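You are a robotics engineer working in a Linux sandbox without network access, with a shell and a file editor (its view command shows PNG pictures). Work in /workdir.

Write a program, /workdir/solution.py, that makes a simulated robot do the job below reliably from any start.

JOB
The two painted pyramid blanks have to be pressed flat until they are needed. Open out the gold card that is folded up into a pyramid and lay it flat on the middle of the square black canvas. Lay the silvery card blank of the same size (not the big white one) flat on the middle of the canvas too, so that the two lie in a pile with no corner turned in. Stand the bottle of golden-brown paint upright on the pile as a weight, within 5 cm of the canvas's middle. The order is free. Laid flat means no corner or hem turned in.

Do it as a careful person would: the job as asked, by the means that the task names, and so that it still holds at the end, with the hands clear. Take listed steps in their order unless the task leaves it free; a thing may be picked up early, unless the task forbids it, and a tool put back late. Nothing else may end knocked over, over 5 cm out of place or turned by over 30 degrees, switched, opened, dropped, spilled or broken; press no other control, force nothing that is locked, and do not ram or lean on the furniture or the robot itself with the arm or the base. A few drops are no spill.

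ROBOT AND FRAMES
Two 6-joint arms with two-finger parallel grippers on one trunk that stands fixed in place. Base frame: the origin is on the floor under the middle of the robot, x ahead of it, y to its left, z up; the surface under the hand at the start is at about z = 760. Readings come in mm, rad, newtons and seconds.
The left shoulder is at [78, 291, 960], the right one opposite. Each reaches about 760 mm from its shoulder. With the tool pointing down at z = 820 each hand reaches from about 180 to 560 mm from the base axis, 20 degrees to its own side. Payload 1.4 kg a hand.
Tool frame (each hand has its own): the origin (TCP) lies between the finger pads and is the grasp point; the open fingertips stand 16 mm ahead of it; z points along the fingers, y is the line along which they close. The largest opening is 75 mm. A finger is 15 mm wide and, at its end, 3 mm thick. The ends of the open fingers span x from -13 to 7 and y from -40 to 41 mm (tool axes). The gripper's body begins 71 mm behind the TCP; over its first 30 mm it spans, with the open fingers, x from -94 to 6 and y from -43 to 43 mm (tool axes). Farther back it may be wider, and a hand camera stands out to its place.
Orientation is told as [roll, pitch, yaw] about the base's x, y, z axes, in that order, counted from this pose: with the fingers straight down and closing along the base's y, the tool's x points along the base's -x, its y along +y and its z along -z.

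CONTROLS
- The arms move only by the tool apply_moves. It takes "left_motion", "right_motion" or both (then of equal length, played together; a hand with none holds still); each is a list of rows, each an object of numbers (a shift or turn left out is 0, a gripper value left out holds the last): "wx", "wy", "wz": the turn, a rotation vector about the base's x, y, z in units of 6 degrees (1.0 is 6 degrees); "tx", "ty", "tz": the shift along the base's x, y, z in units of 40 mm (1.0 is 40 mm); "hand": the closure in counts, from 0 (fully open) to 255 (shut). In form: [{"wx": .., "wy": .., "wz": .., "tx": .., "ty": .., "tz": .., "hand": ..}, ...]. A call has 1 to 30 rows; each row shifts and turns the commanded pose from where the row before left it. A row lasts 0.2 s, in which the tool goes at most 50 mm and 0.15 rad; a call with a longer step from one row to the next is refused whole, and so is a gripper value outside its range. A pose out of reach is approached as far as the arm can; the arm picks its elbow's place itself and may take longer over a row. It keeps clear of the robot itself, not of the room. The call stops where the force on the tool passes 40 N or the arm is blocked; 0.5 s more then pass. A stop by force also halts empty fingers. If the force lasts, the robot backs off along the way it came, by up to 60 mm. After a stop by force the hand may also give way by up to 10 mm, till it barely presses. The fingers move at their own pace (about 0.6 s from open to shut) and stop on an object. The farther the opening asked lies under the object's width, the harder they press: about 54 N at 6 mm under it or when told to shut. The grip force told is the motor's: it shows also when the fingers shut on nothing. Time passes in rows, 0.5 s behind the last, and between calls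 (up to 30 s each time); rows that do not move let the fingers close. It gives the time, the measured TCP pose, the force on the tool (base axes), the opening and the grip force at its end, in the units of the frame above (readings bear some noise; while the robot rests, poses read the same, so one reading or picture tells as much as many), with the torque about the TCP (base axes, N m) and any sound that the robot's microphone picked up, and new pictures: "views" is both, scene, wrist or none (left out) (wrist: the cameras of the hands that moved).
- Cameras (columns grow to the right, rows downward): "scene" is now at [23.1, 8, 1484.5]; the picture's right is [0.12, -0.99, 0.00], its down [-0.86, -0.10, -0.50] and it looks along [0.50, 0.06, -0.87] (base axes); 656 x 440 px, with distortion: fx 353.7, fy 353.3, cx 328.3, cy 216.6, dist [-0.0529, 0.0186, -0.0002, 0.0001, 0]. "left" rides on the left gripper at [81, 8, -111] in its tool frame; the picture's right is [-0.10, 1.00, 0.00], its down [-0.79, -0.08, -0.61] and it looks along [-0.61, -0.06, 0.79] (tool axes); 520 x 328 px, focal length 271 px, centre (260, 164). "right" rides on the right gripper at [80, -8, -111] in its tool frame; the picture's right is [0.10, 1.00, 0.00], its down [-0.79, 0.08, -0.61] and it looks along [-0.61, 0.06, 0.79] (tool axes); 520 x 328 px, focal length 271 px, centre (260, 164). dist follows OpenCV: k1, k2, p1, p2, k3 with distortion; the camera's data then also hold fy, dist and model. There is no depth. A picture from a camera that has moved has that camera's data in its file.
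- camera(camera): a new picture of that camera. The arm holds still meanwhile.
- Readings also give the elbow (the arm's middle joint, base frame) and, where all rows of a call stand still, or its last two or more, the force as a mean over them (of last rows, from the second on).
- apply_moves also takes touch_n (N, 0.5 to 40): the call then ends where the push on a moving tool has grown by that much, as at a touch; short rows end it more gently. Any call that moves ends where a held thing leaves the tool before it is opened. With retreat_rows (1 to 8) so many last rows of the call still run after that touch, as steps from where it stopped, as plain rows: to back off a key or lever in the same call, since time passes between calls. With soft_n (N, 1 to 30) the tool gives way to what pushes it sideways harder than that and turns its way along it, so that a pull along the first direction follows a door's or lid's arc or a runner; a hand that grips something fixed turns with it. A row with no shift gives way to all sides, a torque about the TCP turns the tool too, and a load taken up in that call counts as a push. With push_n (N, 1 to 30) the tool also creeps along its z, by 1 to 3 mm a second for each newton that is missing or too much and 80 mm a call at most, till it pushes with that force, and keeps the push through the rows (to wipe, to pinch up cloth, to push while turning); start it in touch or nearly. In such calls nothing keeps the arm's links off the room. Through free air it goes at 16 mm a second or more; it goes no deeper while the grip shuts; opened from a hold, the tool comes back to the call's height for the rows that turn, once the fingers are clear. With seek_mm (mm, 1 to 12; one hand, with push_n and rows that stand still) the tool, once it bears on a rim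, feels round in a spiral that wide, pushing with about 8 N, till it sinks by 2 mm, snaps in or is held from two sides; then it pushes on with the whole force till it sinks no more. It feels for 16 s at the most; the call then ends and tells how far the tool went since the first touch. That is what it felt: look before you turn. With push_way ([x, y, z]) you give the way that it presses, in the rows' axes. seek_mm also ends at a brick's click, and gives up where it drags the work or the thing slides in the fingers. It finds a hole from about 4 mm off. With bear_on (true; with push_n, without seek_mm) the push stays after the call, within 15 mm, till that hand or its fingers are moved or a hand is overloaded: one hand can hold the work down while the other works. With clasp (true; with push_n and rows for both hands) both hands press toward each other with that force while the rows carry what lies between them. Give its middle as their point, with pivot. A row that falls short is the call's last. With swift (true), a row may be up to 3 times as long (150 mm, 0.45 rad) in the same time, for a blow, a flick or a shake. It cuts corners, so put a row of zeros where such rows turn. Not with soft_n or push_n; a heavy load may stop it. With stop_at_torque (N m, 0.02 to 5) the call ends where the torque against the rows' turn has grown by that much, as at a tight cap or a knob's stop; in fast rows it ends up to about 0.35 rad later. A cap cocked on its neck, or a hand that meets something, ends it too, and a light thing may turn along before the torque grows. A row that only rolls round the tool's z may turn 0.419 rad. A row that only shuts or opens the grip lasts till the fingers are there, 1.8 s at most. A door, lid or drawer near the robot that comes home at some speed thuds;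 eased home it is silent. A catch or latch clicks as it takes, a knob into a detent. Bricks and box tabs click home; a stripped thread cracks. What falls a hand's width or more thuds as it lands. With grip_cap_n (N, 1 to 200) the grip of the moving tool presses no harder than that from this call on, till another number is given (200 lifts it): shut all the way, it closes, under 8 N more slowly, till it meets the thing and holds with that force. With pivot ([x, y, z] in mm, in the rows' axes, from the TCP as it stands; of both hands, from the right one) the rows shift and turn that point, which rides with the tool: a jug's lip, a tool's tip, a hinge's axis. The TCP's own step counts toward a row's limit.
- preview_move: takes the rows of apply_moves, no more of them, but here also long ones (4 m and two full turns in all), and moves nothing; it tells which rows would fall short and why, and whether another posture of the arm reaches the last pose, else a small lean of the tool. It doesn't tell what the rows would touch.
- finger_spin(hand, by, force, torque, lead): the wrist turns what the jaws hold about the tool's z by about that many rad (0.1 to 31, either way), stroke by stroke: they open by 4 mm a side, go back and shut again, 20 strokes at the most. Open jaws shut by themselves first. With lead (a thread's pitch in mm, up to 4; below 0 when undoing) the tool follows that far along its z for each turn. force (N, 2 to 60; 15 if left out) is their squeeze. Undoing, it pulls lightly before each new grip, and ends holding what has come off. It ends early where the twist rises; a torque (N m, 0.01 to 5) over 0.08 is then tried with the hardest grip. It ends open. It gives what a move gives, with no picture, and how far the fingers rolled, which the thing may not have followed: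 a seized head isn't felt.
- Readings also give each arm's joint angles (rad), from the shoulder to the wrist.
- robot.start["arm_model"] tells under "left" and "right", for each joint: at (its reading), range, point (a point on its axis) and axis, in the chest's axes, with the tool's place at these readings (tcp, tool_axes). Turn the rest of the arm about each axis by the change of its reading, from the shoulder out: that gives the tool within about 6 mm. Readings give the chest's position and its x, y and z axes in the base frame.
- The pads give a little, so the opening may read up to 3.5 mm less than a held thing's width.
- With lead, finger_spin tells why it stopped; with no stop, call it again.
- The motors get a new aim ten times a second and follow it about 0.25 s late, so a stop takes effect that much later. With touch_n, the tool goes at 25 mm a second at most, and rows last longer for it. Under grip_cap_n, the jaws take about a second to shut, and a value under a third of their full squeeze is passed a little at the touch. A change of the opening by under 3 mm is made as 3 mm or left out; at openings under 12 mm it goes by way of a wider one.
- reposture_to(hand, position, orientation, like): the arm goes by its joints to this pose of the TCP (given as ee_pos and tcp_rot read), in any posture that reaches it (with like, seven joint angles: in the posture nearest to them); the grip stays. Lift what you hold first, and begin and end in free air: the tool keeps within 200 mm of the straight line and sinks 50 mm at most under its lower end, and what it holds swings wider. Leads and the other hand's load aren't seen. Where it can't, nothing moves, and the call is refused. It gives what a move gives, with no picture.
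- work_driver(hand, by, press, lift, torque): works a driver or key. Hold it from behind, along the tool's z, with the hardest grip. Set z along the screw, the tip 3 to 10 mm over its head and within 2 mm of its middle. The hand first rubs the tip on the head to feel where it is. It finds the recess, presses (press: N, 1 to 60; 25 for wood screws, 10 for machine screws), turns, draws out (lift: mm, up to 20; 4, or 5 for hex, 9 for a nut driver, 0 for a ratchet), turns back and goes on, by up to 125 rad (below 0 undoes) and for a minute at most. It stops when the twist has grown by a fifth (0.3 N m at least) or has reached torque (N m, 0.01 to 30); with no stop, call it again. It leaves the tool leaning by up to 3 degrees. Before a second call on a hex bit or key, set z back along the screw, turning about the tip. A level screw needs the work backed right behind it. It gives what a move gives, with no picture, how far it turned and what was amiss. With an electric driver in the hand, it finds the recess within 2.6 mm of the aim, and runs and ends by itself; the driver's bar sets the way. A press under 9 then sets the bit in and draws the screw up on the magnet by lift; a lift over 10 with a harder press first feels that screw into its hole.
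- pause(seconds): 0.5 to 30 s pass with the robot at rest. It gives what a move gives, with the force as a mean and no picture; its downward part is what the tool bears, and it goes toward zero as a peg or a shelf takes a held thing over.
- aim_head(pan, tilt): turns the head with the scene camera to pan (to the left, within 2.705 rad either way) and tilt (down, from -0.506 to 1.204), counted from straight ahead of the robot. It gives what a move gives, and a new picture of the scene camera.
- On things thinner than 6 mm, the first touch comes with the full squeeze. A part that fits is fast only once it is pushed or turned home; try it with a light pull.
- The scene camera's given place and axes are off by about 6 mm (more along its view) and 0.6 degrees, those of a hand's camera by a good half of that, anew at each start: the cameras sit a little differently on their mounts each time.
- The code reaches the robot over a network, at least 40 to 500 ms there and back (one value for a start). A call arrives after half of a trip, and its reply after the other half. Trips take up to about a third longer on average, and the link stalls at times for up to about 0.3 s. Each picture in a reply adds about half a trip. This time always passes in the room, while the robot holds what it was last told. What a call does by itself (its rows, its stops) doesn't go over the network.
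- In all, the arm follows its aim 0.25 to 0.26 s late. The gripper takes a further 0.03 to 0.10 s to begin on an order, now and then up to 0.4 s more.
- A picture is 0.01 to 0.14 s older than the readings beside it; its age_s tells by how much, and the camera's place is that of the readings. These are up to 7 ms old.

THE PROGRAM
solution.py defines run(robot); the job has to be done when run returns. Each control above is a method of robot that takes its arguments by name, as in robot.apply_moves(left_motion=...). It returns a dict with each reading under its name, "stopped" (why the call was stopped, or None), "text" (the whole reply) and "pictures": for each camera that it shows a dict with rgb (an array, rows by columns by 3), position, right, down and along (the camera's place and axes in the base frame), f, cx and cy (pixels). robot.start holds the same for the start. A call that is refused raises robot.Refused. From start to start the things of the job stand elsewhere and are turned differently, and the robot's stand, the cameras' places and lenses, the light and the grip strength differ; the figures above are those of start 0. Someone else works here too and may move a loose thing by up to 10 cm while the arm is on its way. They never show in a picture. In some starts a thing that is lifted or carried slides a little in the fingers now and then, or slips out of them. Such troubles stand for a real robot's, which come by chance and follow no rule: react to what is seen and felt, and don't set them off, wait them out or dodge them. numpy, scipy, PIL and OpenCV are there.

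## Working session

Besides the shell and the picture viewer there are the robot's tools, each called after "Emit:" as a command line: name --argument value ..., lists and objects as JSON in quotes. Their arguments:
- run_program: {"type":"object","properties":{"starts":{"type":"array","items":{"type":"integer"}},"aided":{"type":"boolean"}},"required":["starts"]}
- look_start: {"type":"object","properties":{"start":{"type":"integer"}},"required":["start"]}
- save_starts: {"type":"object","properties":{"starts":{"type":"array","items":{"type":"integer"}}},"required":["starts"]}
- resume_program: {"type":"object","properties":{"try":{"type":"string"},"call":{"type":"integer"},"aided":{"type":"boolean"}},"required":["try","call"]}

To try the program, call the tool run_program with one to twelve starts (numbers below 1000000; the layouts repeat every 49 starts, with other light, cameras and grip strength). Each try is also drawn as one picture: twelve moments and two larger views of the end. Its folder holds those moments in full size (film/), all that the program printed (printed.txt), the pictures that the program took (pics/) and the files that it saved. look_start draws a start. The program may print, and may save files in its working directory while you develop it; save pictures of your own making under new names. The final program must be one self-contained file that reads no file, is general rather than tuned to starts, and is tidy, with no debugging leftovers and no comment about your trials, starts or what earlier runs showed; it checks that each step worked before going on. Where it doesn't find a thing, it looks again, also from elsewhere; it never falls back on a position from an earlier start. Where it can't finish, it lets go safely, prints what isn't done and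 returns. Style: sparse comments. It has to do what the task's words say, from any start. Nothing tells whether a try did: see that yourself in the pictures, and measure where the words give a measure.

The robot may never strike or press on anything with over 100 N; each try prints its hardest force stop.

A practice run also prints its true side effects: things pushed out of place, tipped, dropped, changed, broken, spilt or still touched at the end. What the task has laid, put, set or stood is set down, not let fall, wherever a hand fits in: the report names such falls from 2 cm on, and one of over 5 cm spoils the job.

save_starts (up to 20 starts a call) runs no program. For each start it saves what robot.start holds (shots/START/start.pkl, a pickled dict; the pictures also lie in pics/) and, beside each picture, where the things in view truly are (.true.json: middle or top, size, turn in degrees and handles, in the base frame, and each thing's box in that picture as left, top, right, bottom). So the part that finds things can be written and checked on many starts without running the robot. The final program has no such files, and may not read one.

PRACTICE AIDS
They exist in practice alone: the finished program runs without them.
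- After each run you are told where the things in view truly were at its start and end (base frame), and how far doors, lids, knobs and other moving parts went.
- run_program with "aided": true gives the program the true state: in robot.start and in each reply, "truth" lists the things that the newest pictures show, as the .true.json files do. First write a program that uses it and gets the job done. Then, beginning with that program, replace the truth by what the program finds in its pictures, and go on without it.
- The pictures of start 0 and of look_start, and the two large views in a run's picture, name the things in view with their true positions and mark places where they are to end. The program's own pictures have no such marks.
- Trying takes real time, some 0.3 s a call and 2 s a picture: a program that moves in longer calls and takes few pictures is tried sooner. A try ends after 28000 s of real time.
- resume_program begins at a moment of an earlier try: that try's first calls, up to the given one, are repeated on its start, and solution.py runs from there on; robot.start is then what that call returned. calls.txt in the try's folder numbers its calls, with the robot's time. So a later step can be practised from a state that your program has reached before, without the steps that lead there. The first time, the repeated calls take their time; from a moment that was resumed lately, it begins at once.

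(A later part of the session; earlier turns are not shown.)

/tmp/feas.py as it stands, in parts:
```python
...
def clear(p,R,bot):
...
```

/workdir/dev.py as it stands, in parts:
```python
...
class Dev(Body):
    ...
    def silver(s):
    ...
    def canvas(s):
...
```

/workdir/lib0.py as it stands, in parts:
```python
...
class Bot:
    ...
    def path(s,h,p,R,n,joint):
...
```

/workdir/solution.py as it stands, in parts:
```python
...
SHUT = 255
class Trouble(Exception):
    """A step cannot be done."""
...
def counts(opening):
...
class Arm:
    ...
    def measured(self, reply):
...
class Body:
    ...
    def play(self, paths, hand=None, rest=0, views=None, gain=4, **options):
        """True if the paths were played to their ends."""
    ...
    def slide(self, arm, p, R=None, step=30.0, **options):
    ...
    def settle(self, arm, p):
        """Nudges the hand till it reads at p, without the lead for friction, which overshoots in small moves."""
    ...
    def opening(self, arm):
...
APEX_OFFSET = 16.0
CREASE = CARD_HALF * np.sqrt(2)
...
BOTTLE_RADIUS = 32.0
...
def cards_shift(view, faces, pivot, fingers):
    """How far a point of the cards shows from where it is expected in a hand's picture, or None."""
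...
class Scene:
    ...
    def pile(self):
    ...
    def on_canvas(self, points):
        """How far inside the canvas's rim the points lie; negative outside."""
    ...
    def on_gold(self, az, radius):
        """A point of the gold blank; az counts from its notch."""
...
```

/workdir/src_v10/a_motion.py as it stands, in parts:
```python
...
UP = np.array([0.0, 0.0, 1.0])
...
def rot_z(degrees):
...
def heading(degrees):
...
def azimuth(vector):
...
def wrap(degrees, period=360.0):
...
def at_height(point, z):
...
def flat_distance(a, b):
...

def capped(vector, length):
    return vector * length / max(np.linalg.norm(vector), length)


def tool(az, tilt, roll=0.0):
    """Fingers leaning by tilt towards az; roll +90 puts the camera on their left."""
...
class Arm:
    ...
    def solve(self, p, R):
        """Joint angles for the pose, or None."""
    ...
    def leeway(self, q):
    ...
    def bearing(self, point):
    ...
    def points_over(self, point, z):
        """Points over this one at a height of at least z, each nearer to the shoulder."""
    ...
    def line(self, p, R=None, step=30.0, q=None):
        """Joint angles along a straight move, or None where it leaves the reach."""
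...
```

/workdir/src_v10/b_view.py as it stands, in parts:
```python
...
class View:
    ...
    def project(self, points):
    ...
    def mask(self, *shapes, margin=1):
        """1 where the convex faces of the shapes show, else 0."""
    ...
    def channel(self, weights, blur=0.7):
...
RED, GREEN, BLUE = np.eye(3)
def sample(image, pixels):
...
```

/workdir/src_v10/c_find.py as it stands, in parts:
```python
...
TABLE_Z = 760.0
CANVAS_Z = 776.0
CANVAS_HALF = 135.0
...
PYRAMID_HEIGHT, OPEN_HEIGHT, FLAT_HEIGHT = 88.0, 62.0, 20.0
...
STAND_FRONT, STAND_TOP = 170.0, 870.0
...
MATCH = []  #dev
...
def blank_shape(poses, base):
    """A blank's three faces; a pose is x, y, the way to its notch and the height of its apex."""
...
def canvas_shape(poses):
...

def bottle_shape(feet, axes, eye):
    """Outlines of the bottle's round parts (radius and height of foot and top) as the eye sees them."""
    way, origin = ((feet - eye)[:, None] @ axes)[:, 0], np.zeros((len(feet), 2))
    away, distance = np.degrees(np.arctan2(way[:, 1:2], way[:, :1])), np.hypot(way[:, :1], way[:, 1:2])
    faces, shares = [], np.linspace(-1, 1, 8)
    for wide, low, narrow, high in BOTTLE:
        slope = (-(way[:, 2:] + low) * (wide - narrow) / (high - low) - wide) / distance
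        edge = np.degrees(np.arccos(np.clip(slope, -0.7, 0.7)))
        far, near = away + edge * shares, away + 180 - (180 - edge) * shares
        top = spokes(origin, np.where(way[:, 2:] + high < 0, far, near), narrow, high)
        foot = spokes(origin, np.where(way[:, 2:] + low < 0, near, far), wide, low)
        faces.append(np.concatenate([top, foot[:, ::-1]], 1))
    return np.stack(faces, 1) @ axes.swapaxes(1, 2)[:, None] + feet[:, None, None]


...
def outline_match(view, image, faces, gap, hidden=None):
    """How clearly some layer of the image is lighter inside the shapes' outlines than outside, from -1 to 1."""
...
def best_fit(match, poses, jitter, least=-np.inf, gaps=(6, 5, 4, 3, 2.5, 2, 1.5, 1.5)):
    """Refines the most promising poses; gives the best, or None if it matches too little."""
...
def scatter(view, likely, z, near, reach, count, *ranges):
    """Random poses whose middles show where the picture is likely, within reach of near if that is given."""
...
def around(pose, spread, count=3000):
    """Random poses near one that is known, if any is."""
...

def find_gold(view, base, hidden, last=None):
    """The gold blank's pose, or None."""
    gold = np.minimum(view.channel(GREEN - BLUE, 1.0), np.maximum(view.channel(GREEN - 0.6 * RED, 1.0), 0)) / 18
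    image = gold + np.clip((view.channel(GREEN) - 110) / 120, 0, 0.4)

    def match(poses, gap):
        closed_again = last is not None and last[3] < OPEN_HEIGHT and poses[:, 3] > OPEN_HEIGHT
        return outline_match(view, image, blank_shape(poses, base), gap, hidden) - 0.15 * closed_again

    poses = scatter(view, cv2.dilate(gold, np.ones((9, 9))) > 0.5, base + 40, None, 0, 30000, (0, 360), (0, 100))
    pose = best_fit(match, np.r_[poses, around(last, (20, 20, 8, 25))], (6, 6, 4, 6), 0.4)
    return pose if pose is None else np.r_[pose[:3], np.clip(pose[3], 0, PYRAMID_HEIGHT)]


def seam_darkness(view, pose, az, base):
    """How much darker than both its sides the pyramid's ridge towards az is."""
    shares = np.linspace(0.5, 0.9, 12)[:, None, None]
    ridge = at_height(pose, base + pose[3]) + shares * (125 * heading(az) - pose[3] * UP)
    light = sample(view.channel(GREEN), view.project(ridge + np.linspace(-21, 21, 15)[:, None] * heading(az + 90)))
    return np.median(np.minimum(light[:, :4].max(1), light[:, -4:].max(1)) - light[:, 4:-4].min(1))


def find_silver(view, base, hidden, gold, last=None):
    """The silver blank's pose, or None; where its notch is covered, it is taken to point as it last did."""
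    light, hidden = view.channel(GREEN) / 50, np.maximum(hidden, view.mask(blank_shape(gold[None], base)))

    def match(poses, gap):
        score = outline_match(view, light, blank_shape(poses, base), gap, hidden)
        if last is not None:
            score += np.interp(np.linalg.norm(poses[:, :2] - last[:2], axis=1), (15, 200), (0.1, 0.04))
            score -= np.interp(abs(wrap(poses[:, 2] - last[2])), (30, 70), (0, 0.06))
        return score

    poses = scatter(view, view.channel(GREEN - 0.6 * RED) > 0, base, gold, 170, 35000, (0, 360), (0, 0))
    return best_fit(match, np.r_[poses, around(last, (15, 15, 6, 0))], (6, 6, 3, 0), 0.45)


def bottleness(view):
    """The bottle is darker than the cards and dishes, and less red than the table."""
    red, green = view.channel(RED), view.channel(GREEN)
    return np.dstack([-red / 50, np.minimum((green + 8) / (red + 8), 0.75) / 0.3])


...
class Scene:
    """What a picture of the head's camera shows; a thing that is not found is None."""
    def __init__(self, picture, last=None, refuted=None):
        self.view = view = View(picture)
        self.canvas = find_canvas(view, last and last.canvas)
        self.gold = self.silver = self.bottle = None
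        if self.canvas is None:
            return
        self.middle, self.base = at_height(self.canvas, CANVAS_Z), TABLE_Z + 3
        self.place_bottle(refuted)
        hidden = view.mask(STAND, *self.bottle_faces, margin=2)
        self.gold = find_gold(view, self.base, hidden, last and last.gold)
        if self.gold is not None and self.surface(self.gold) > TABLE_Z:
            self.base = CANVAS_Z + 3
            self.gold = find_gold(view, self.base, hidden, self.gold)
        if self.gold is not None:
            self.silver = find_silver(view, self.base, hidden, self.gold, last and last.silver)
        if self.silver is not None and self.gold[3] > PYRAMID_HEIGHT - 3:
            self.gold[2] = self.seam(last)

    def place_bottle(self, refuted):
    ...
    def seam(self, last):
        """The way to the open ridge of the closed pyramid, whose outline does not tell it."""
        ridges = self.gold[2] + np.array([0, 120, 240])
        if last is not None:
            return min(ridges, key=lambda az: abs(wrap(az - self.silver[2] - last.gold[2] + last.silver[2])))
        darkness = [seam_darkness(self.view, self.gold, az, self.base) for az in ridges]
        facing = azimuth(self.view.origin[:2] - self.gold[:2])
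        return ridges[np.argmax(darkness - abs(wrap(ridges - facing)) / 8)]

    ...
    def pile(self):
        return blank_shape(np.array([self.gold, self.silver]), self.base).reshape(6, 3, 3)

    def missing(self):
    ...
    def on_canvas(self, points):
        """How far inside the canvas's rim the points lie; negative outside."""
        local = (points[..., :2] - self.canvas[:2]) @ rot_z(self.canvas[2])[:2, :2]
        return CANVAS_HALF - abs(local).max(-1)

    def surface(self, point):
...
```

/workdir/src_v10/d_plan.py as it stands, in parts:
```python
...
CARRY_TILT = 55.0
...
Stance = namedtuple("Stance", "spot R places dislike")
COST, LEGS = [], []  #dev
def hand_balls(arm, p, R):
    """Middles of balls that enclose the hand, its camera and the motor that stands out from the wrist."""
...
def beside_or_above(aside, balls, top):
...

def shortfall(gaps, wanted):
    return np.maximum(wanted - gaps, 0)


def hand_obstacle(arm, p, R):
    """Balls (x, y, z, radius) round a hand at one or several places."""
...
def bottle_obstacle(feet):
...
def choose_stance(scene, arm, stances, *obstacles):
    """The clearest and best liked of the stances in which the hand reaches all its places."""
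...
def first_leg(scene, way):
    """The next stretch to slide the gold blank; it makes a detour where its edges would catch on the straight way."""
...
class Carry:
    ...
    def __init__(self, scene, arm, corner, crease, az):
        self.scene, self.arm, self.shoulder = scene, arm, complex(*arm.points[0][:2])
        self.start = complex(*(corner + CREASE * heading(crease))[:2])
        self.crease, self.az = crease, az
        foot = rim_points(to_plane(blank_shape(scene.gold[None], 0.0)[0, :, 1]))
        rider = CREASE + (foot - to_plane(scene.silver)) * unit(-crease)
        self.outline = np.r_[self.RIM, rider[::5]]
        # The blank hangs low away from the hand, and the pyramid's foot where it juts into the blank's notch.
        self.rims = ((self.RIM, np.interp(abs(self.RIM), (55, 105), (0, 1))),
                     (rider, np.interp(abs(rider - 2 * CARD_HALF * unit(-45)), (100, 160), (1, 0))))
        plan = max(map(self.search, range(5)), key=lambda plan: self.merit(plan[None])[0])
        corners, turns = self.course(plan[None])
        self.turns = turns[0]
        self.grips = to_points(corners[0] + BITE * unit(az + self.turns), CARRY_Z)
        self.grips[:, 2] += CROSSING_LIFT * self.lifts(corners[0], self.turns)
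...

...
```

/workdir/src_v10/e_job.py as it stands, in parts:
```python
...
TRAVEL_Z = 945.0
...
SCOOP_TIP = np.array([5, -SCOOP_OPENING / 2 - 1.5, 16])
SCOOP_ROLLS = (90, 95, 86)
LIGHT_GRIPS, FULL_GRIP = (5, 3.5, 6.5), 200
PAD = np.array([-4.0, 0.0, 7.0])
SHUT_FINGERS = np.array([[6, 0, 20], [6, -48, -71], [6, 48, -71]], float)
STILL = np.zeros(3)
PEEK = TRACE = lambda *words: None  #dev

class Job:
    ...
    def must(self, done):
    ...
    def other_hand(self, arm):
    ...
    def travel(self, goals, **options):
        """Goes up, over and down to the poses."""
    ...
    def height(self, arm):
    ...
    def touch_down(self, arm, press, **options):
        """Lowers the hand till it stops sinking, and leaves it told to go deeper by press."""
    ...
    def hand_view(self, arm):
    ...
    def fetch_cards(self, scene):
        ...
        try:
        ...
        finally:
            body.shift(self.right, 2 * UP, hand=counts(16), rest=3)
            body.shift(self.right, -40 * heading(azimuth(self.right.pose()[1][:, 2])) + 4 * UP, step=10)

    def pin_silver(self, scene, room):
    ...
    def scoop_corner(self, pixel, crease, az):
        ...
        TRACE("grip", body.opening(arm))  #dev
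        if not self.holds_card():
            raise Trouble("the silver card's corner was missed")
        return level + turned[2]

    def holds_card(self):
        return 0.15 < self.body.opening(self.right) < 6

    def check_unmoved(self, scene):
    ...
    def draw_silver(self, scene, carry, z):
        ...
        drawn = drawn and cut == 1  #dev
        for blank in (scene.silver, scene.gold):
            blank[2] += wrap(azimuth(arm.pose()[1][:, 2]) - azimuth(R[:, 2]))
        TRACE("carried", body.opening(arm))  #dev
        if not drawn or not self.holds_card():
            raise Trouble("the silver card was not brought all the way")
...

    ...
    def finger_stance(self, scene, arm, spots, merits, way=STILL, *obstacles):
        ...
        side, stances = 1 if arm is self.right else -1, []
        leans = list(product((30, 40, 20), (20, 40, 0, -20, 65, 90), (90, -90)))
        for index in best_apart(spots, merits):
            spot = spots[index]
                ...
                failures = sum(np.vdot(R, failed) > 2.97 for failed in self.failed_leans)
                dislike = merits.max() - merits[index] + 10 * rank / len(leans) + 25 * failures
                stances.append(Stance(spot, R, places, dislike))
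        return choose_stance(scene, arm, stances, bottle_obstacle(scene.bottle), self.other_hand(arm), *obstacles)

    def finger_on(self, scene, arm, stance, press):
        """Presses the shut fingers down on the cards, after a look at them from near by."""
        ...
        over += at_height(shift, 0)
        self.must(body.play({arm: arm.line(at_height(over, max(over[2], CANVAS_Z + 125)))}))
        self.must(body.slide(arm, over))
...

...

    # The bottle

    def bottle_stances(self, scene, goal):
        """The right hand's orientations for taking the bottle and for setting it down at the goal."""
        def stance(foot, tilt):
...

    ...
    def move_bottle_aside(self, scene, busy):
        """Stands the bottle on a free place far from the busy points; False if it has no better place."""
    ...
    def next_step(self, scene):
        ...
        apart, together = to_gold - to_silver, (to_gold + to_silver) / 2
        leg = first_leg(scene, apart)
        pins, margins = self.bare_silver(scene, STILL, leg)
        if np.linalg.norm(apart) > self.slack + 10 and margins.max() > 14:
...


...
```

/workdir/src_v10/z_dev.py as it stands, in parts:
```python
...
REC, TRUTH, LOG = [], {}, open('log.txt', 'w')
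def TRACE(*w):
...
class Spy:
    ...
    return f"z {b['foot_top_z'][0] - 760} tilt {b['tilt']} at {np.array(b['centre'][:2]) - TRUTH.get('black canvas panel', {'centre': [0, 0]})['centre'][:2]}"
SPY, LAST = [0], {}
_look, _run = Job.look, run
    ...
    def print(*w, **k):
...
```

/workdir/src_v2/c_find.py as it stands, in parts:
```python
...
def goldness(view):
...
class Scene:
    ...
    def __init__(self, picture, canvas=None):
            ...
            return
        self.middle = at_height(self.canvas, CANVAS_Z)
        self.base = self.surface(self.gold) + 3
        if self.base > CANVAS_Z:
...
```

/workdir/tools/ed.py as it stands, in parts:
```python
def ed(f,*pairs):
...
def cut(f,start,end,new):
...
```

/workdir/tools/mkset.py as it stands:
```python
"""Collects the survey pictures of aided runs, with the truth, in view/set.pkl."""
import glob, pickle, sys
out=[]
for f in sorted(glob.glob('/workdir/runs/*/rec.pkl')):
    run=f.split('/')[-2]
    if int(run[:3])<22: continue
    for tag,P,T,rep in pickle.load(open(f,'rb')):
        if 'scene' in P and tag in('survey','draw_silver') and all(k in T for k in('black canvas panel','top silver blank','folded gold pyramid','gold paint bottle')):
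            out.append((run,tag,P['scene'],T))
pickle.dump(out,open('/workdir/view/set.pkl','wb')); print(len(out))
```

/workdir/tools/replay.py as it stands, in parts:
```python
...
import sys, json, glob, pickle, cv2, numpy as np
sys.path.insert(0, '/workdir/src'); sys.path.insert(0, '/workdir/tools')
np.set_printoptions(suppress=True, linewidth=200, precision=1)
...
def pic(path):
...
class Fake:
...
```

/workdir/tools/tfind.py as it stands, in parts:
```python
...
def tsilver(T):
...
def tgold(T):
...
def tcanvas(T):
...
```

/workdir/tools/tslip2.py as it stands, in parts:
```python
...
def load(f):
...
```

View /workdir/view/a.png

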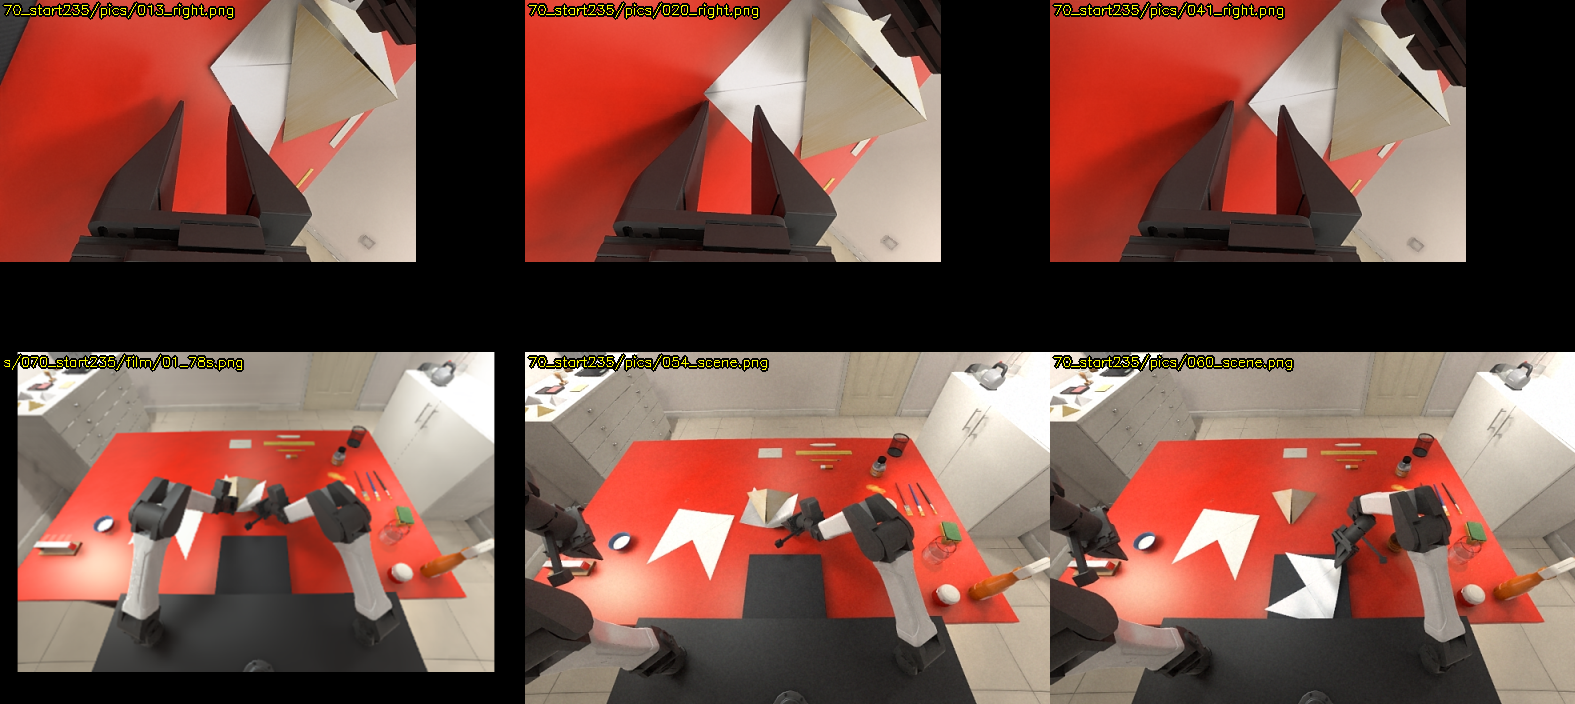

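```bash
cd /workdir
cat > /tmp/ed1.py <<'EOF'
import sys; sys.path.insert(0,'/workdir/tools')
from ed import ed, cut
ed('c_find.py',
'''def bottle_shape(feet, axes, eye):''',
'''def inside_canvas(canvas, points):
    """How far inside the canvas's rim the points lie; negative outside."""
    return CANVAS_HALF - abs((points[..., :2] - canvas[:2]) @ rot_z(canvas[2])[:2, :2]).max(-1)


def resting_level(canvas, poses):
    """The height of blanks' feet on the table, on the canvas or part way up."""
    return np.interp(inside_canvas(canvas, poses), (-60, 40), (TABLE_Z, CANVAS_Z)) + 3


def resting_blanks(canvas, poses):
    return blank_shape(poses, resting_level(canvas, poses)[:, None])


def bottle_shape(feet, axes, eye):''')
cut('c_find.py','def find_gold(','def seam_darkness(','''def goldness(view, canvas):
    """How much yellower than the canvas's grey the picture is; 0 where it is red or glares."""
    red, green, blue = (view.channel(weights, 1.0) for weights in (RED, GREEN, BLUE))
    grey = view.mask(canvas_shape(canvas[None])) * (red < 90)
    cast = ((grey * green).sum() + 1) / ((grey * blue).sum() + 1)
    yellow = np.log((green + 10) / (cast * blue + 10)) / 0.07
    return np.maximum(np.min([yellow, (green - 0.6 * red) / 18, (254 - blue) / 10], 0), 0)


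def find_gold(view, canvas, hidden, last=None):
    """The gold blank's pose, or None."""
    gold = goldness(view, canvas)
    image = gold + np.clip((view.channel(GREEN) - 110) / 120, 0, 0.4)

    def match(poses, gap):
        faces = resting_blanks(canvas, poses)
        paleness = shortfall(sample(gold, view.project(faces.mean(2))).max(1), 1)
        closed_again = last is not None and last[3] < OPEN_HEIGHT and poses[:, 3] > OPEN_HEIGHT
        return outline_match(view, image, faces, gap, hidden) - 0.3 * paleness - 0.15 * closed_again

    likely = cv2.dilate(cv2.blur(gold, (5, 5)), np.ones((13, 13))) > 1
    poses = scatter(view, likely, TABLE_Z + 50, None, 0, 30000, (0, 360), (0, 100))
    pose = best_fit(match, np.r_[poses, around(last, (20, 20, 8, 25))], (6, 6, 4, 6), 0.4)
    return pose if pose is None else np.r_[pose[:3], np.clip(pose[3], 0, PYRAMID_HEIGHT)]


''')
cut('c_find.py','def find_silver(','def bottleness(','''def find_silver(view, canvas, hidden, gold, last=None):
    """The silver blank's pose, or None; where its notch is covered, it is taken to point as it last did."""
    light, hidden = view.channel(GREEN) / 50, np.maximum(hidden, view.mask(resting_blanks(canvas, gold[None])))

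    def match(poses, gap):
        score = outline_match(view, light, resting_blanks(canvas, poses), gap, hidden)
        if last is not None:
            score += np.interp(np.linalg.norm(poses[:, :2] - last[:2], axis=1), (15, 200), (0.1, 0.04))
            score -= np.interp(abs(wrap(poses[:, 2] - last[2])), (30, 70), (0, 0.06))
        return score

    poses = scatter(view, view.channel(GREEN - 0.6 * RED) > 0, CANVAS_Z, gold, 170, 35000, (0, 360), (0, 0))
    poses = np.r_[poses, around(last, (15, 15, 6, 0)), around(last, (60, 60, 25, 0), 6000)]
    return best_fit(match, poses, (6, 6, 3, 0), 0.45)


''')
ed('c_find.py',
'''        self.middle, self.base = at_height(self.canvas, CANVAS_Z), TABLE_Z + 3
''','''        self.middle = at_height(self.canvas, CANVAS_Z)
''',
'''        self.gold = find_gold(view, self.base, hidden, last and last.gold)
        if self.gold is not None and self.surface(self.gold) > TABLE_Z:
            self.base = CANVAS_Z + 3
            self.gold = find_gold(view, self.base, hidden, self.gold)
        if self.gold is not None:
            self.silver = find_silver(view, self.base, hidden, self.gold, last and last.silver)
        if self.silver is not None and self.gold[3] > PYRAMID_HEIGHT - 3:
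            self.gold[2] = self.seam(last)
''','''        self.gold = find_gold(view, self.canvas, hidden, last and last.gold)
        if self.gold is None:
            return
        self.base = resting_level(self.canvas, self.gold)
        self.silver = find_silver(view, self.canvas, hidden, self.gold, last and last.silver)
        if self.silver is None:
            return
        if self.gold[3] > PYRAMID_HEIGHT - 3:
            self.gold[2] = self.seam(last)
        self.twist = self.gold[2] - self.silver[2]
''',
'''            return min(ridges, key=lambda az: abs(wrap(az - self.silver[2] - last.gold[2] + last.silver[2])))
''','''            rode_along = flat_distance(self.gold, last.gold) > 60 and flat_distance(self.gold, self.silver) < 200
            expected = self.silver[2] + last.twist if rode_along else last.gold[2]
            return ridges[abs(wrap(ridges - expected)).argmin()]
''',
'''        return blank_shape(np.array([self.gold, self.silver]), self.base).reshape(6, 3, 3)
''','''        return resting_blanks(self.canvas, np.array([self.gold, self.silver])).reshape(6, 3, 3)
''',
'''        """How far inside the canvas's rim the points lie; negative outside."""
        local = (points[..., :2] - self.canvas[:2]) @ rot_z(self.canvas[2])[:2, :2]
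        return CANVAS_HALF - abs(local).max(-1)
''','''        return inside_canvas(self.canvas, points)
''')
ed('d_plan.py','''def shortfall(gaps, wanted):
    return np.maximum(wanted - gaps, 0)


''','')
ed('a_motion.py','''def capped(vector, length):''','''def shortfall(values, wanted):
    return np.maximum(wanted - values, 0)


def capped(vector, length):''')
ed('e_job.py','''        for blank in (scene.silver, scene.gold):
            blank[2] += wrap(azimuth(arm.pose()[1][:, 2]) - azimuth(R[:, 2]))
''','''        turn = wrap(azimuth(arm.pose()[1][:, 2]) - azimuth(R[:, 2]))
        scene.silver[:3] = at_height(arm.pose()[0] + rot_z(turn) @ (at_height(scene.silver, 0) - p), scene.silver[2] + turn)
''')
EOF
python /tmp/ed1.py
cat > tools/tset.py <<'EOF'
"""python tools/tset.py SRC OUT STEP PART : gold and silver finders on view/set.pkl; canvas and bottle fits are cached."""
import sys, os, pickle, time
os.environ['OMP_NUM_THREADS']=os.environ['OPENBLAS_NUM_THREADS']='1'
sys.path[:0]=['/workdir/'+sys.argv[1]]
import cv2; cv2.setNumThreads(1)
from c_find import *
import c_find
exec(open('/workdir/tools/tfind.py').read().split('from c_find import *')[1].split('def draw')[0])
S=pickle.load(open('/workdir/view/set.pkl','rb')); step,part=int(sys.argv[3]),int(sys.argv[4])
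runs=sorted({s[0] for s in S}); keep=set(runs[part::step]); S=[(i,)+s for i,s in enumerate(S) if s[0] in keep]
fc,fb=c_find.find_canvas,c_find.find_bottle
os.makedirs('/workdir/view/cache',exist_ok=True)
out=[];prev=None
for i,run,tag,p,T in S:
    p=dict(p,rgb=cv2.imdecode(p['rgb'],1))
    if run!=prev: last=None
    prev=run; ts=tsilver(T)
    if last and (abs(wrap(ts[2]-last.silver[2]))>15 or flat_distance(ts,last.silver)>150):
        turn=ts[2]-last.silver[2]; last.silver[2]+=turn
        if hasattr(last,'twist'): last.silver[:2]=ts[:2]+(18,-12)
        else: last.gold[2]+=turn
    f=f'/workdir/view/cache/{i}.pkl'; C=pickle.load(open(f,'rb')) if os.path.exists(f) else {}
    def cached(fn,name):
        def g(v,*a):
            k=(name,)+tuple(x for x in a if np.isscalar(x))
            if k not in C: C[k]=fn(v,*a)
            return C[k]
        return g
    c_find.find_canvas,c_find.find_bottle=cached(fc,'c'),cached(fb,'b')
    MATCH.clear(); s=Scene(p,last); pickle.dump(C,open(f,'wb'))
    if not s.missing() and tag=='survey': last=s
    out.append((i,run,tag,s.canvas,None if s.gold is None else s.gold.copy(),None if s.silver is None else s.silver.copy(),tcanvas(T),tgold(T),ts,MATCH[-2:],T['top silver blank']['top_z']))
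    pickle.dump(out,open(sys.argv[2],'wb'))
EOF
cat > /tmp/r234c.py <<'EOF'
from replay import *
for run,names,sil in (('070_start234',('003','056','062','066'),(370,0,46)),('070_start235',('003','060','067'),(270,30,100))):
  last=None
  for n in names:
    MATCH.clear(); s=Scene(pic(f'runs/{run}/pics/{n}_scene.png'),last)
    print(n,s.canvas,s.silver,s.gold,s.bottle,np.round(MATCH,2).tolist())
    if n=='003': last=s; s.silver[:3]=sil
EOF
PYTHONPATH=$PYTHONPATH:tools python /tmp/r234c.py
(python tools/tset.py src_v10 /tmp/old0.pkl 2 0; python tools/tset.py src /tmp/new0.pkl 2 0) > /tmp/t0.log 2>&1 &
(python tools/tset.py src_v10 /tmp/old1.pkl 2 1; python tools/tset.py src /tmp/new1.pkl 2 1) > /tmp/t1.log 2>&1 &
sleep 60; cat /tmp/t0.log /tmp/t1.log; free -m | head -2; ls view/cache | wc -l
```

```text
003 [358.9 -15.8  50.9] [699.2 145.7 345.6   0. ] [737.7 154.3 177.3  87.4] [ 631.9 -114.5  760. ] [0.85, 0.79, 0.83, 0.74]
056 [359.2 -15.5  51.2] [375.9  -2.8  41.4   0. ] [383.2  36.3 234.7  87.5] [ 632.2 -113.7  760. ] [0.8, 0.79, 0.67, 0.84]
062 [359.1 -14.7  51.5] [374.3  -0.6  40.8   0. ] [385.2  38.5 595.3  87.5] [ 632.  -114.3  760. ] [0.83, 0.79, 0.68, 0.85]
066 [359.  -14.7  51.3] [374.7  -0.5  40.9   0. ] [384.9  38.8 595.2  87.5] [ 632.1 -114.4  760. ] [0.83, 0.79, 0.68, 0.85]
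003 [271.    9.1  -0.5] [644.8  79.  344.5   0. ] [678.2  89.2 178.7  87.5] [ 455.2 -326.4  760. ] [0.67, 0.86, 0.87, 0.76]
060 [272.6   8.   -0.9] [290.2  22.   77.4   0. ] [679.   90.6 177.3  88. ] None [0.59, 0.5, 0.39, 0.9, 0.87]
067 [274.3   9.   -0.6] [286.2  21.5  77.2   0. ] [679.3  91.  177.2  88. ] [ 455.6 -326.5  760. ] [0.62, 0.86, 0.91, 0.87]
               total        used        free      shared  buff/cache   available
Mem:            3984        1432        1891          13         905        2552
48
```

```bash
cd /workdir
cat > /tmp/reach.py <<'EOF'
from replay import *
job=Job(Fake(0)); arm=job.left
print(arm.points[0])
for apex in ((679,92),(679,142),(729,42),(729,92),(729,142),(729,192)):
    spot=np.array([apex[0]+18,apex[1],833.]); res=[]
    for tilt in (30,40,46,52,58,64,70):
        R=tool(arm.bearing(spot),tilt,-90); low=at_height(spot,750)
        places=np.array([spot+60*UP,low])-16*R[:,2]
        q=arm.solve(places[0],R); p=q is not None and arm.line(places[1],q=q)
        tr=any(arm.solve(t,R) is not None for t in arm.points_over(places[0],TRAVEL_Z))
        res.append(f"{tilt}:{'-' if not p else round(min(arm.leeway(p[-1]),arm.leeway(q)),2)}{'' if tr else '!'}")
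    print(apex,round(flat_distance(spot,arm.points[0])),*res)
    a=np.array([apex[0]-45,apex[1],790.]); res=[]
    for roll in (90,-90):
      for az in (-25,-3):
        for tilt in (45,55):
            R=tool(az,tilt,roll); q=arm.solve(a+15*heading(az),R); res.append(f"{roll}/{az}/{tilt}:{'-' if q is None else round(arm.leeway(q),2)}")
    print('   grip',*res)
for c in ((270,20),(350,-30),(390,180),(470,-110)):
    res=[]
    for az in (-130,-110,-90,-70,-50,-30,-10):
        R=tool(az,55,-90); q=arm.solve(np.r_[c,810.],R); b=hand_balls(arm,np.r_[c,810.],R)
        res.append(f"{az}:{'-' if q is None else round(arm.leeway(q),2)}/{round(beside_or_above(b[...,0]-STAND_FRONT,b,STAND_TOP))}")
    print(c,round(arm.bearing(np.r_[c,0])),*res)
EOF
PYTHONPATH=$PYTHONPATH:tools python /tmp/reach.py; cat tools/exp.py build.py; cat tools/logs.sh
```

```text
[ 60.  299.9 919.2]
(679, 92) 670 30:- 40:0.55 46:0.55 52:0.54 58:0.53 64:0.53 70:0.52
   grip 90/-25/45:0.47 90/-25/55:0.48 90/-3/45:0.8 90/-3/55:0.76 -90/-25/45:0.63 -90/-25/55:0.6 -90/-3/45:0.29 -90/-3/55:0.32
(679, 142) 656 30:- 40:0.55 46:0.55 52:0.54 58:0.54 64:0.53 70:0.52
   grip 90/-25/45:0.41 90/-25/55:0.42 90/-3/45:0.74 90/-3/55:0.7 -90/-25/45:0.7 -90/-25/55:0.66 -90/-3/45:0.37 -90/-3/55:0.38
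(729, 42) 734 30:-! 40:-! 46:- 52:- 58:0.53 64:0.52 70:0.52
   grip 90/-25/45:0.51 90/-25/55:0.5 90/-3/45:- 90/-3/55:0.64 -90/-25/45:0.58 -90/-25/55:0.57 -90/-3/45:0.25 -90/-3/55:0.29
(729, 92) 718 30:-! 40:- 46:- 52:0.54 58:0.53 64:0.52 70:0.52
   grip 90/-25/45:0.45 90/-25/55:0.46 90/-3/45:0.63 90/-3/55:0.73 -90/-25/45:0.64 -90/-25/55:0.62 -90/-3/45:0.32 -90/-3/55:0.34
(729, 142) 705 30:-! 40:- 46:0.38 52:0.54 58:0.53 64:0.52 70:0.52
   grip 90/-25/45:0.39 90/-25/55:0.4 90/-3/45:0.71 90/-3/55:0.68 -90/-25/45:0.7 -90/-25/55:0.67 -90/-3/45:0.38 -90/-3/55:0.4
(729, 192) 695 30:-! 40:- 46:0.54 52:0.54 58:0.53 64:0.52 70:0.52
   grip 90/-25/45:0.32 90/-25/55:0.35 90/-3/45:0.65 90/-3/55:0.62 -90/-25/45:0.77 -90/-25/55:0.73 -90/-3/45:0.45 -90/-3/55:0.45
(270, 20) -53 -130:0.59/70 -110:0.59/26 -90:0.59/-11 -70:0.34/-17 -50:0.2/-17 -30:0.18/-17 -10:-/-25
(350, -30) -49 -130:0.36/150 -110:0.6/105 -90:0.75/66 -70:0.75/38 -50:0.58/24 -30:0.29/26 -10:-/22
(390, 180) -20 -130:-/190 -110:0.34/145 -90:0.58/106 -70:0.63/78 -50:0.5/64 -30:0.29/65 -10:0.18/58
(470, -110) -45 -130:-/270 -110:-/225 -90:0.76/186 -70:0.89/158 -50:0.61/144 -30:0.35/145 -10:-/135
import sys,subprocess
# python tools/exp.py file.py  -> dev build + appended experiment
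subprocess.run(['python','/workdir/build.py'])
open('/workdir/solution.py','a').write('\n'+open(sys.argv[1]).read())
import sys,glob,re
final='final' in sys.argv
parts=[]
for f in sorted(glob.glob('/workdir/src/[a-y]_*.py'))+([] if final else ['/workdir/src/z_dev.py']):
    L=[l for l in open(f).read().split('\n') if not re.match(r'from [a-z]_\w+ import \*',l) and not (final and l.endswith('#dev'))]
    parts.append('\n'.join(L).strip('\n'))
s=parts[0]
for p in parts[1:]: s+='\n\n\n'+p
open('/workdir/solution.py','w').write(s+'\n')
compile(s,'solution.py','exec')
#!/bin/bash
# usage: logs.sh runprefix [grep pattern]
for d in /workdir/runs/$1*; do echo "== $(basename $d)"; grep -E "${2:-.}" $d/log.txt | cut -c1-${3:-220}; done
```

```bash
cd /workdir && cat > /tmp/ed2.py <<'EOF'
import sys; sys.path.insert(0,'/workdir/tools')
from ed import ed, cut
ed('d_plan.py','''        self.outline = np.r_[self.RIM, rider[::5]]
''','''        self.outline = np.r_[self.RIM, rider[abs(rider - CREASE) < 200][::5]]
''')
ed('e_job.py',
'''    def holds_card(self):
        return 0.15 < self.body.opening(self.right) < 6
''','''    def holds_card(self, arm):
        return 0.15 < self.body.opening(arm) < 6
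''',
'''        if not self.holds_card():
            raise Trouble("the silver card's corner''','''        if not self.holds_card(arm):
            raise Trouble("the silver card's corner''',
'if not drawn or not self.holds_card():','if not drawn or not self.holds_card(arm):',
'''        scene.silver[:3] = at_height(arm.pose()[0] + rot_z(turn) @ (at_height(scene.silver, 0) - p), scene.silver[2] + turn)
''','''        scene.silver[:2] = (arm.pose()[0] + rot_z(turn) @ (at_height(scene.silver, 0) - p))[:2]
        scene.silver[2] += turn
''',
'''            body.shift(self.right, 2 * UP, hand=counts(16), rest=3)
            body.shift(self.right, -40 * heading(azimuth(self.right.pose()[1][:, 2])) + 4 * UP, step=10)
''','''            self.release_card(self.right)

    def release_card(self, arm):
        self.body.shift(arm, 2 * UP, hand=counts(16), rest=3)
        self.body.shift(arm, -40 * heading(azimuth(arm.pose()[1][:, 2])) + 4 * UP, step=10)
''',
'''        leans = list(product((30, 40, 20), (20, 40, 0, -20, 65, 90), (90, -90)))
''','''        leans = list(product((30, 40, 20, 50, 58), (20, 40, 0, -20, 65, 90), (90, -90)))
''',
'''                dislike = merits.max() - merits[index] + 10 * rank / len(leans) + 25 * failures
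''','''                dislike = merits.max() - merits[index] + rank / 3.6 + 5 * max(tilt - 40, 0) + 25 * failures
''')
cut('e_job.py','    def finger_on(','        self.must(body.play({arm: arm.line(at_height(over, max(','''    def look_closely(self, scene, arm, stance):
        """Brings the shut hand near a spot of the cards; gives how far that spot shows from where it was."""
        spot, R = stance.spot, stance.R
        over = spot + 30 * UP - 16 * R[:, 2]
        lookouts = [at_height(over + 45 * R[:, 0] - back * R[:, 2], CANVAS_Z + 165) for back in (120, 60, 0)]
        lookout = next((point for point in lookouts if arm.solve(point, R) is not None), over + 60 * UP)
        self.travel({arm: (lookout, R)}, hand=SHUT, rest=2, views="wrist")
        shift = cards_shift(self.hand_view(arm), scene.pile(), spot, lookout + SHUT_FINGERS @ R.T)
        TRACE("gold shift", arm.side, "stance", round(azimuth(R[:, 2]) - arm.bearing(spot)), round(np.degrees(np.arccos(-R[2, 2]))), None if shift is None else shift.round(), "spot", (spot - scene.middle)[:2].round(), "cost", np.round(COST), round(MATCH[-1], 2))  #dev
        if shift is None or np.linalg.norm(shift) > 50:
            raise Trouble("the cards are not where they were")
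        return at_height(shift, 0)

    def finger_on(self, scene, arm, stance, press):
        """Presses the shut fingers down on the cards."""
        body, spot, R = self.body, stance.spot, stance.R
        self.failed_leans.append(R)
        over = spot + 30 * UP - 16 * R[:, 2] + self.look_closely(scene, arm, stance)
''')
ed('e_job.py','''    # The bottle

''','''    # Carrying the opened gold blank by itself, if it has stayed behind

    def apex_stances(self, scene, arm):
        """Stances for gripping the gold blank's apex through its notch, and for laying the blank on the middle."""
        side, facing = 1 if arm is self.right else -1, scene.gold[2] + 180

        def best(choices):
            stances = [Stance(apex, tool(az, CARRY_TILT, side * 90),
                              apex + np.array([APEX_LIFT * UP, 15 * heading(az), -45 * heading(az)]), dislike)
                       for apex, az, dislike in choices]
            return choose_stance(scene, arm, stances, bottle_obstacle(scene.bottle), self.other_hand(arm))

        taking = best((scene.on_gold(0, 0), facing + skew, abs(skew)) for skew in range(-30, 31, 10))
        az = azimuth(taking.R[:, 2])
        laying = best((scene.middle + 35 * UP - APEX_OFFSET * heading(facing + turn), az + turn,
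                       abs(turn) / 15 + abs(wrap(facing + turn - scene.canvas[2], 90)) / 4)
                      for turn in range(-120, 121, 10))
        return taking, laying

    def grip_apex(self, scene, arm, stance):
        """Feels for the ground in the notch, and from there slips the lower finger under the apex."""
        body, R, ahead = self.body, stance.R, heading(azimuth(stance.R[:, 2]))
        start = stance.spot + self.look_closely(scene, arm, stance) - 32 * ahead
        lane = scene.on_canvas(start + np.outer((-15, 50), ahead))
        step_up = CANVAS_Z - TABLE_Z if lane[0] < 10 and lane[1] > -10 else 0
        self.must(body.slide(arm, at_height(start, CANVAS_Z + 110), hand=counts(40)))
        self.must(body.slide(arm, at_height(start, CANVAS_Z + 55), step=10))
        level = self.touch_down(arm, 2)
        clear = level + max(scene.gold[3] - 24, 5) + step_up
        body.settle(arm, at_height(arm.measured(body.reply)[0], clear))
        TRACE("apex", "level", round(level), "clear", round(clear), "at", round(self.height(arm)))  #dev
        self.must(body.shift(arm, 52 * ahead, step=6, rest=1, views="wrist"))
        body.shift(arm, 2 * UP, hand=SHUT, rest=4, views="wrist")
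        TRACE("grip", body.opening(arm))  #dev
        if not self.holds_card(arm):
            raise Trouble("the gold card's apex was missed")

    def carry_gold(self, scene):
        body, facing = self.body, scene.gold[2] + 180
        arm = min(self.left, self.right, key=lambda arm: abs(wrap(facing - arm.bearing(scene.on_gold(0, 0)))))
        taking, laying = self.apex_stances(scene, arm)
        way = np.linspace(taking.spot, laying.spot, 12)
        TRACE("carry gold", arm.side, round(azimuth(taking.R[:, 2])), round(azimuth(laying.R[:, 2])), np.round(COST))  #dev
        near = min(flat_distance(apex, scene.bottle) for apex in way) < CREASE + BOTTLE_RADIUS
        if near and self.move_bottle_aside(scene, np.r_[way, scene.pile().reshape(-1, 3)]):
            return
        try:
            self.grip_apex(scene, arm, taking)
            goal = laying.spot + 20 * heading(azimuth(laying.R[:, 2]))
            self.must(body.slide(arm, at_height(arm.pose()[0], goal[2] + APEX_LIFT), step=12))
            TRACE("lifted", GOLD(self))  #dev
            self.must(body.slide(arm, goal + APEX_LIFT * UP, laying.R, step=20))
            TRACE("over", GOLD(self))  #dev
            if not self.holds_card(arm):
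                raise Trouble("the gold card was not brought all the way")
            self.must(body.slide(arm, goal, step=8))
            TRACE("down", GOLD(self))  #dev
            scene.gold[:3] = at_height(laying.spot, azimuth(laying.R @ taking.R.T @ heading(scene.gold[2])))
        finally:
            self.release_card(arm)

    # The bottle

''',
'''SCOOP_ROLLS = (90, 95, 86)
''','''SCOOP_ROLLS = (90, 95, 86)
APEX_LIFT = 70.0
''',
'PEEK = TRACE = lambda','PEEK = GOLD = TRACE = lambda',
'''        leg = first_leg(scene, apart)
''','''        if np.linalg.norm(apart) > 70:
            return self.carry_gold(scene)
        leg = first_leg(scene, apart)
''')
ed('z_dev.py','SPY, LAST = [0], {}','''def GOLD(job):
    if not TRUTH: return ''
    job.robot.camera(camera='scene'); t = TRUTH.get('folded gold pyramid')
    return f"corner z {np.array(t['own_corners'])[:, 2] - 760} top {t['top_z'] - 760} hands {job.height(job.left) - 760:.0f} {job.height(job.right) - 760:.0f} open {job.body.opening(job.left)} {job.body.opening(job.right)}"
SPY, LAST = [0], {}''')
EOF
python /tmp/ed2.py && cat > /tmp/e11.py <<'EOF'
# resume with the cards apart: no earlier scene, so seed the silver card's search at the canvas
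_fs = find_silver
def find_silver(view, canvas, hidden, gold, last=None):
    if last is None and flat_distance(gold, canvas) > 200: return _fs(view, canvas, hidden, np.r_[canvas, 0] * [1, 1, 0, 0] + [0, 0, 0, 0], None) if False else SEED(view, canvas, hidden, gold)
    return _fs(view, canvas, hidden, gold, last)
def SEED(view, canvas, hidden, gold):
    C = np.array(TRUTH['top silver blank']['own_corners'], float)
    return _fs(view, canvas, hidden, gold, np.r_[C.mean(0)[:2], azimuth(C[0] + C[1] - C[2] - C[3]), 0])
EOF
python tools/exp.py /tmp/e11.py; ls view/cache | wc -l
```

```text
121
```

Emit:
resume_program --try "070_start235" --call 50 --aided true

```text
start 235: the program ran to its end; ended at 291 s after 63 calls; force stops 0; side effects: none; picture: runs/071_start235/film.png
truly, at the start (base frame, mm): folded gold pyramid middle [676.0, 92.0, 792.0], its own corners [[553.0, 100.0, 767.0], [553.0, 91.0, 767.0], [739.0, -18.0, 762.0], [745.0, 198.0, 762.0]], 73% lying open; middle of the canvas top [275.0, 16.0, 775.0], turned 180.0 degrees; top silver blank middle [622.0, 89.0, 764.0], its own corners [[724.0, -49.0, 764.0], [778.0, 160.0, 761.0], [565.0, 214.0, 767.0], [508.0, 9.0, 766.0]], 100% lying open; gold paint bottle middle [449.0, -318.0, 807.0], turned -121.0 degrees; black canvas panel middle [275.0, 16.0, 768.0], turned 180.0 degrees; gold paint cap middle [449.0, -318.0, 849.0], turned -121.0 degrees; dial middle [240.0, -520.0, 808.0], turned to 0.0 degrees (shut 0.0, open 355.0); kitchen timer middle [240.0, -520.0, 777.0], turned 100.0 degrees; dish of gold paint middle [540.0, -430.0, 774.0], turned 90.0 degrees
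truly, at the end (base frame, mm): folded gold pyramid middle [661.0, 98.0, 772.0], its own corners [[538.0, 204.0, 760.0], [524.0, 11.0, 760.0], [738.0, -15.0, 763.0], [753.0, 199.0, 763.0]], 100% lying open; middle of the canvas top [275.0, 16.0, 775.0], turned 180.0 degrees; top silver blank middle [280.0, 9.0, 777.0], its own corners [[416.0, 113.0, 777.0], [206.0, 163.0, 777.0], [157.0, -51.0, 779.0], [363.0, -105.0, 779.0]], 100% lying open; gold paint bottle middle [449.0, -318.0, 807.0], turned -121.0 degrees; dial middle [240.0, -520.0, 808.0], turned to 0.0 degrees (shut 0.0, open 355.0); kitchen timer middle [240.0, -520.0, 777.0], turned 100.0 degrees; small spray bottle middle [260.0, -670.0, 872.0], turned 110.0 degrees; brush rinsing jar middle [400.0, -550.0, 807.0], turned 90.0 degrees; gold paint cap middle [449.0, -318.0, 849.0], turned -121.0 degrees; dish of gold paint middle [540.0, -430.0, 774.0], turned 90.0 degrees; big white pyramid blank middle [514.0, 386.0, 761.0], its own corners [[375.0, 544.0, 762.0], [311.0, 284.0, 761.0], [606.0, 236.0, 764.0], [648.0, 495.0, 765.0]], 100% lying open; dish of white glue middle [465.0, 675.0, 774.0], turned 90.0 degrees; sponge middle [500.0, -660.0, 775.0]
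truly, parts that move: dial turns from 0 (shut) to 355 (open) degrees: 0 at the start, 0 to 0 on the way, 0 at the end
Trouble: the cards are not where they were
Trouble: the cards are not where they were
Trouble: the cards are not where they were
Trouble: the cards are not where they were
Trouble: the cards are not where they were
Trouble: the cards are not where they were
Trouble: the cards are not where they were
Trouble: the cards are not where they were
Not done: the gold card is not on the canvas's middle; the gold card does not lie flat; the bottle does not stand on the canvas's middle
```

```bash
cd /workdir && cut -c1-200 runs/071_start235/log.txt | head -30; python tools/rec.py 071_start235 look_closely left 3 0.7
```

```text
[3] LOOK can [275.   9.  90.] sil [12, 13, 77, 0] gold [405, 82, 177, 88] bot [179, -335, 760] [0.62 0.86 0.9  0.87]
    TRUE 
gold shift left stance -20 40 [-2. -9.  7.] spot [423.  81.] cost [4. 4.] 0.51
touch left tip z 775 lag 1 held 7 now -0.4
[15] LOOK can [275.   9.  89.] sil [11, 13, 77, 0] gold [370, 85, 176, 35] bot [181, -336, 760] [0.62 0.86 0.93 0.87]
    TRUE can [275  16] sil [12 14] c9 az 77 top 20 open 1.0 gold [368  83] c395 az 176 top 36 open 1.0 w [514 386] bot [ 174 -334] z 0.0 tilt 0
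carry gold left -4 -114 [13. 13.]
gold shift left stance 16 55 None spot [370.  85.] cost [13. 13.] 0.3
Trouble: the cards are not where they were
[21] LOOK can [274.   9.  89.] sil [12, 13, 77, 0] gold [370, 85, 176, 34] bot [179, -334, 760] [0.62 0.86 0.93 0.87]
    TRUE can [275  16] sil [12 14] c9 az 77 top 20 open 1.0 gold [368  83] c395 az 176 top 36 open 1.0 w [514 386] bot [ 174 -334] z 0.0 tilt 0
carry gold left -4 -114 [13. 13.]
gold shift left stance 16 55 None spot [370.  85.] cost [13. 13.] 0.3
Trouble: the cards are not where they were
[27] LOOK can [274.   9.  89.] sil [12, 13, 77, 0] gold [370, 85, 176, 34] bot [180, -335, 760] [0.63 0.86 0.93 0.87]
    TRUE can [275  16] sil [12 14] c9 az 77 top 20 open 1.0 gold [368  83] c395 az 176 top 36 open 1.0 w [514 386] bot [ 174 -334] z 0.0 tilt 0
carry gold left -4 -114 [13. 13.]
gold shift left stance 16 55 None spot [370.  85.] cost [13. 13.] 0.3
Trouble: the cards are not where they were
[33] LOOK can [274.   9.  90.] sil [12, 13, 77, 0] gold [370, 85, 177, 35] bot [181, -335, 760] [0.62 0.86 0.93 0.87]
    TRUE can [275  16] sil [12 14] c9 az 77 top 20 open 1.0 gold [368  83] c395 az 176 top 36 open 1.0 w [514 386] bot [ 174 -334] z 0.0 tilt 0
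carry gold left -3 -113 [13. 13.]
gold shift left stance 16 55 None spot [370.  85.] cost [13. 13.] 0.3
Trouble: the cards are not where they were
[39] LOOK can [274.   9.  89.] sil [12, 12, 77, 0] gold [371, 85, 177, 35] bot [181, -336, 760] [0.63 0.86 0.93 0.87]
    TRUE can [275  16] sil [12 14] c9 az 77 top 20 open 1.0 gold [368  83] c395 az 176 top 36 open 1.0 w [514 386] bot [ 174 -334] z 0.0 tilt 0
carry gold left -3 -113 [13. 13.]
gold shift left stance 16 55 None spot [371.  85.] cost [13. 13.] 0.3
Trouble: the cards are not where they were
[45] LOOK can [274.   9.  89.] sil [12, 12, 77, 0] gold [371, 84, 176, 35] bot [181, -336, 760] [0.63 0.86 0.94 0.87]
```

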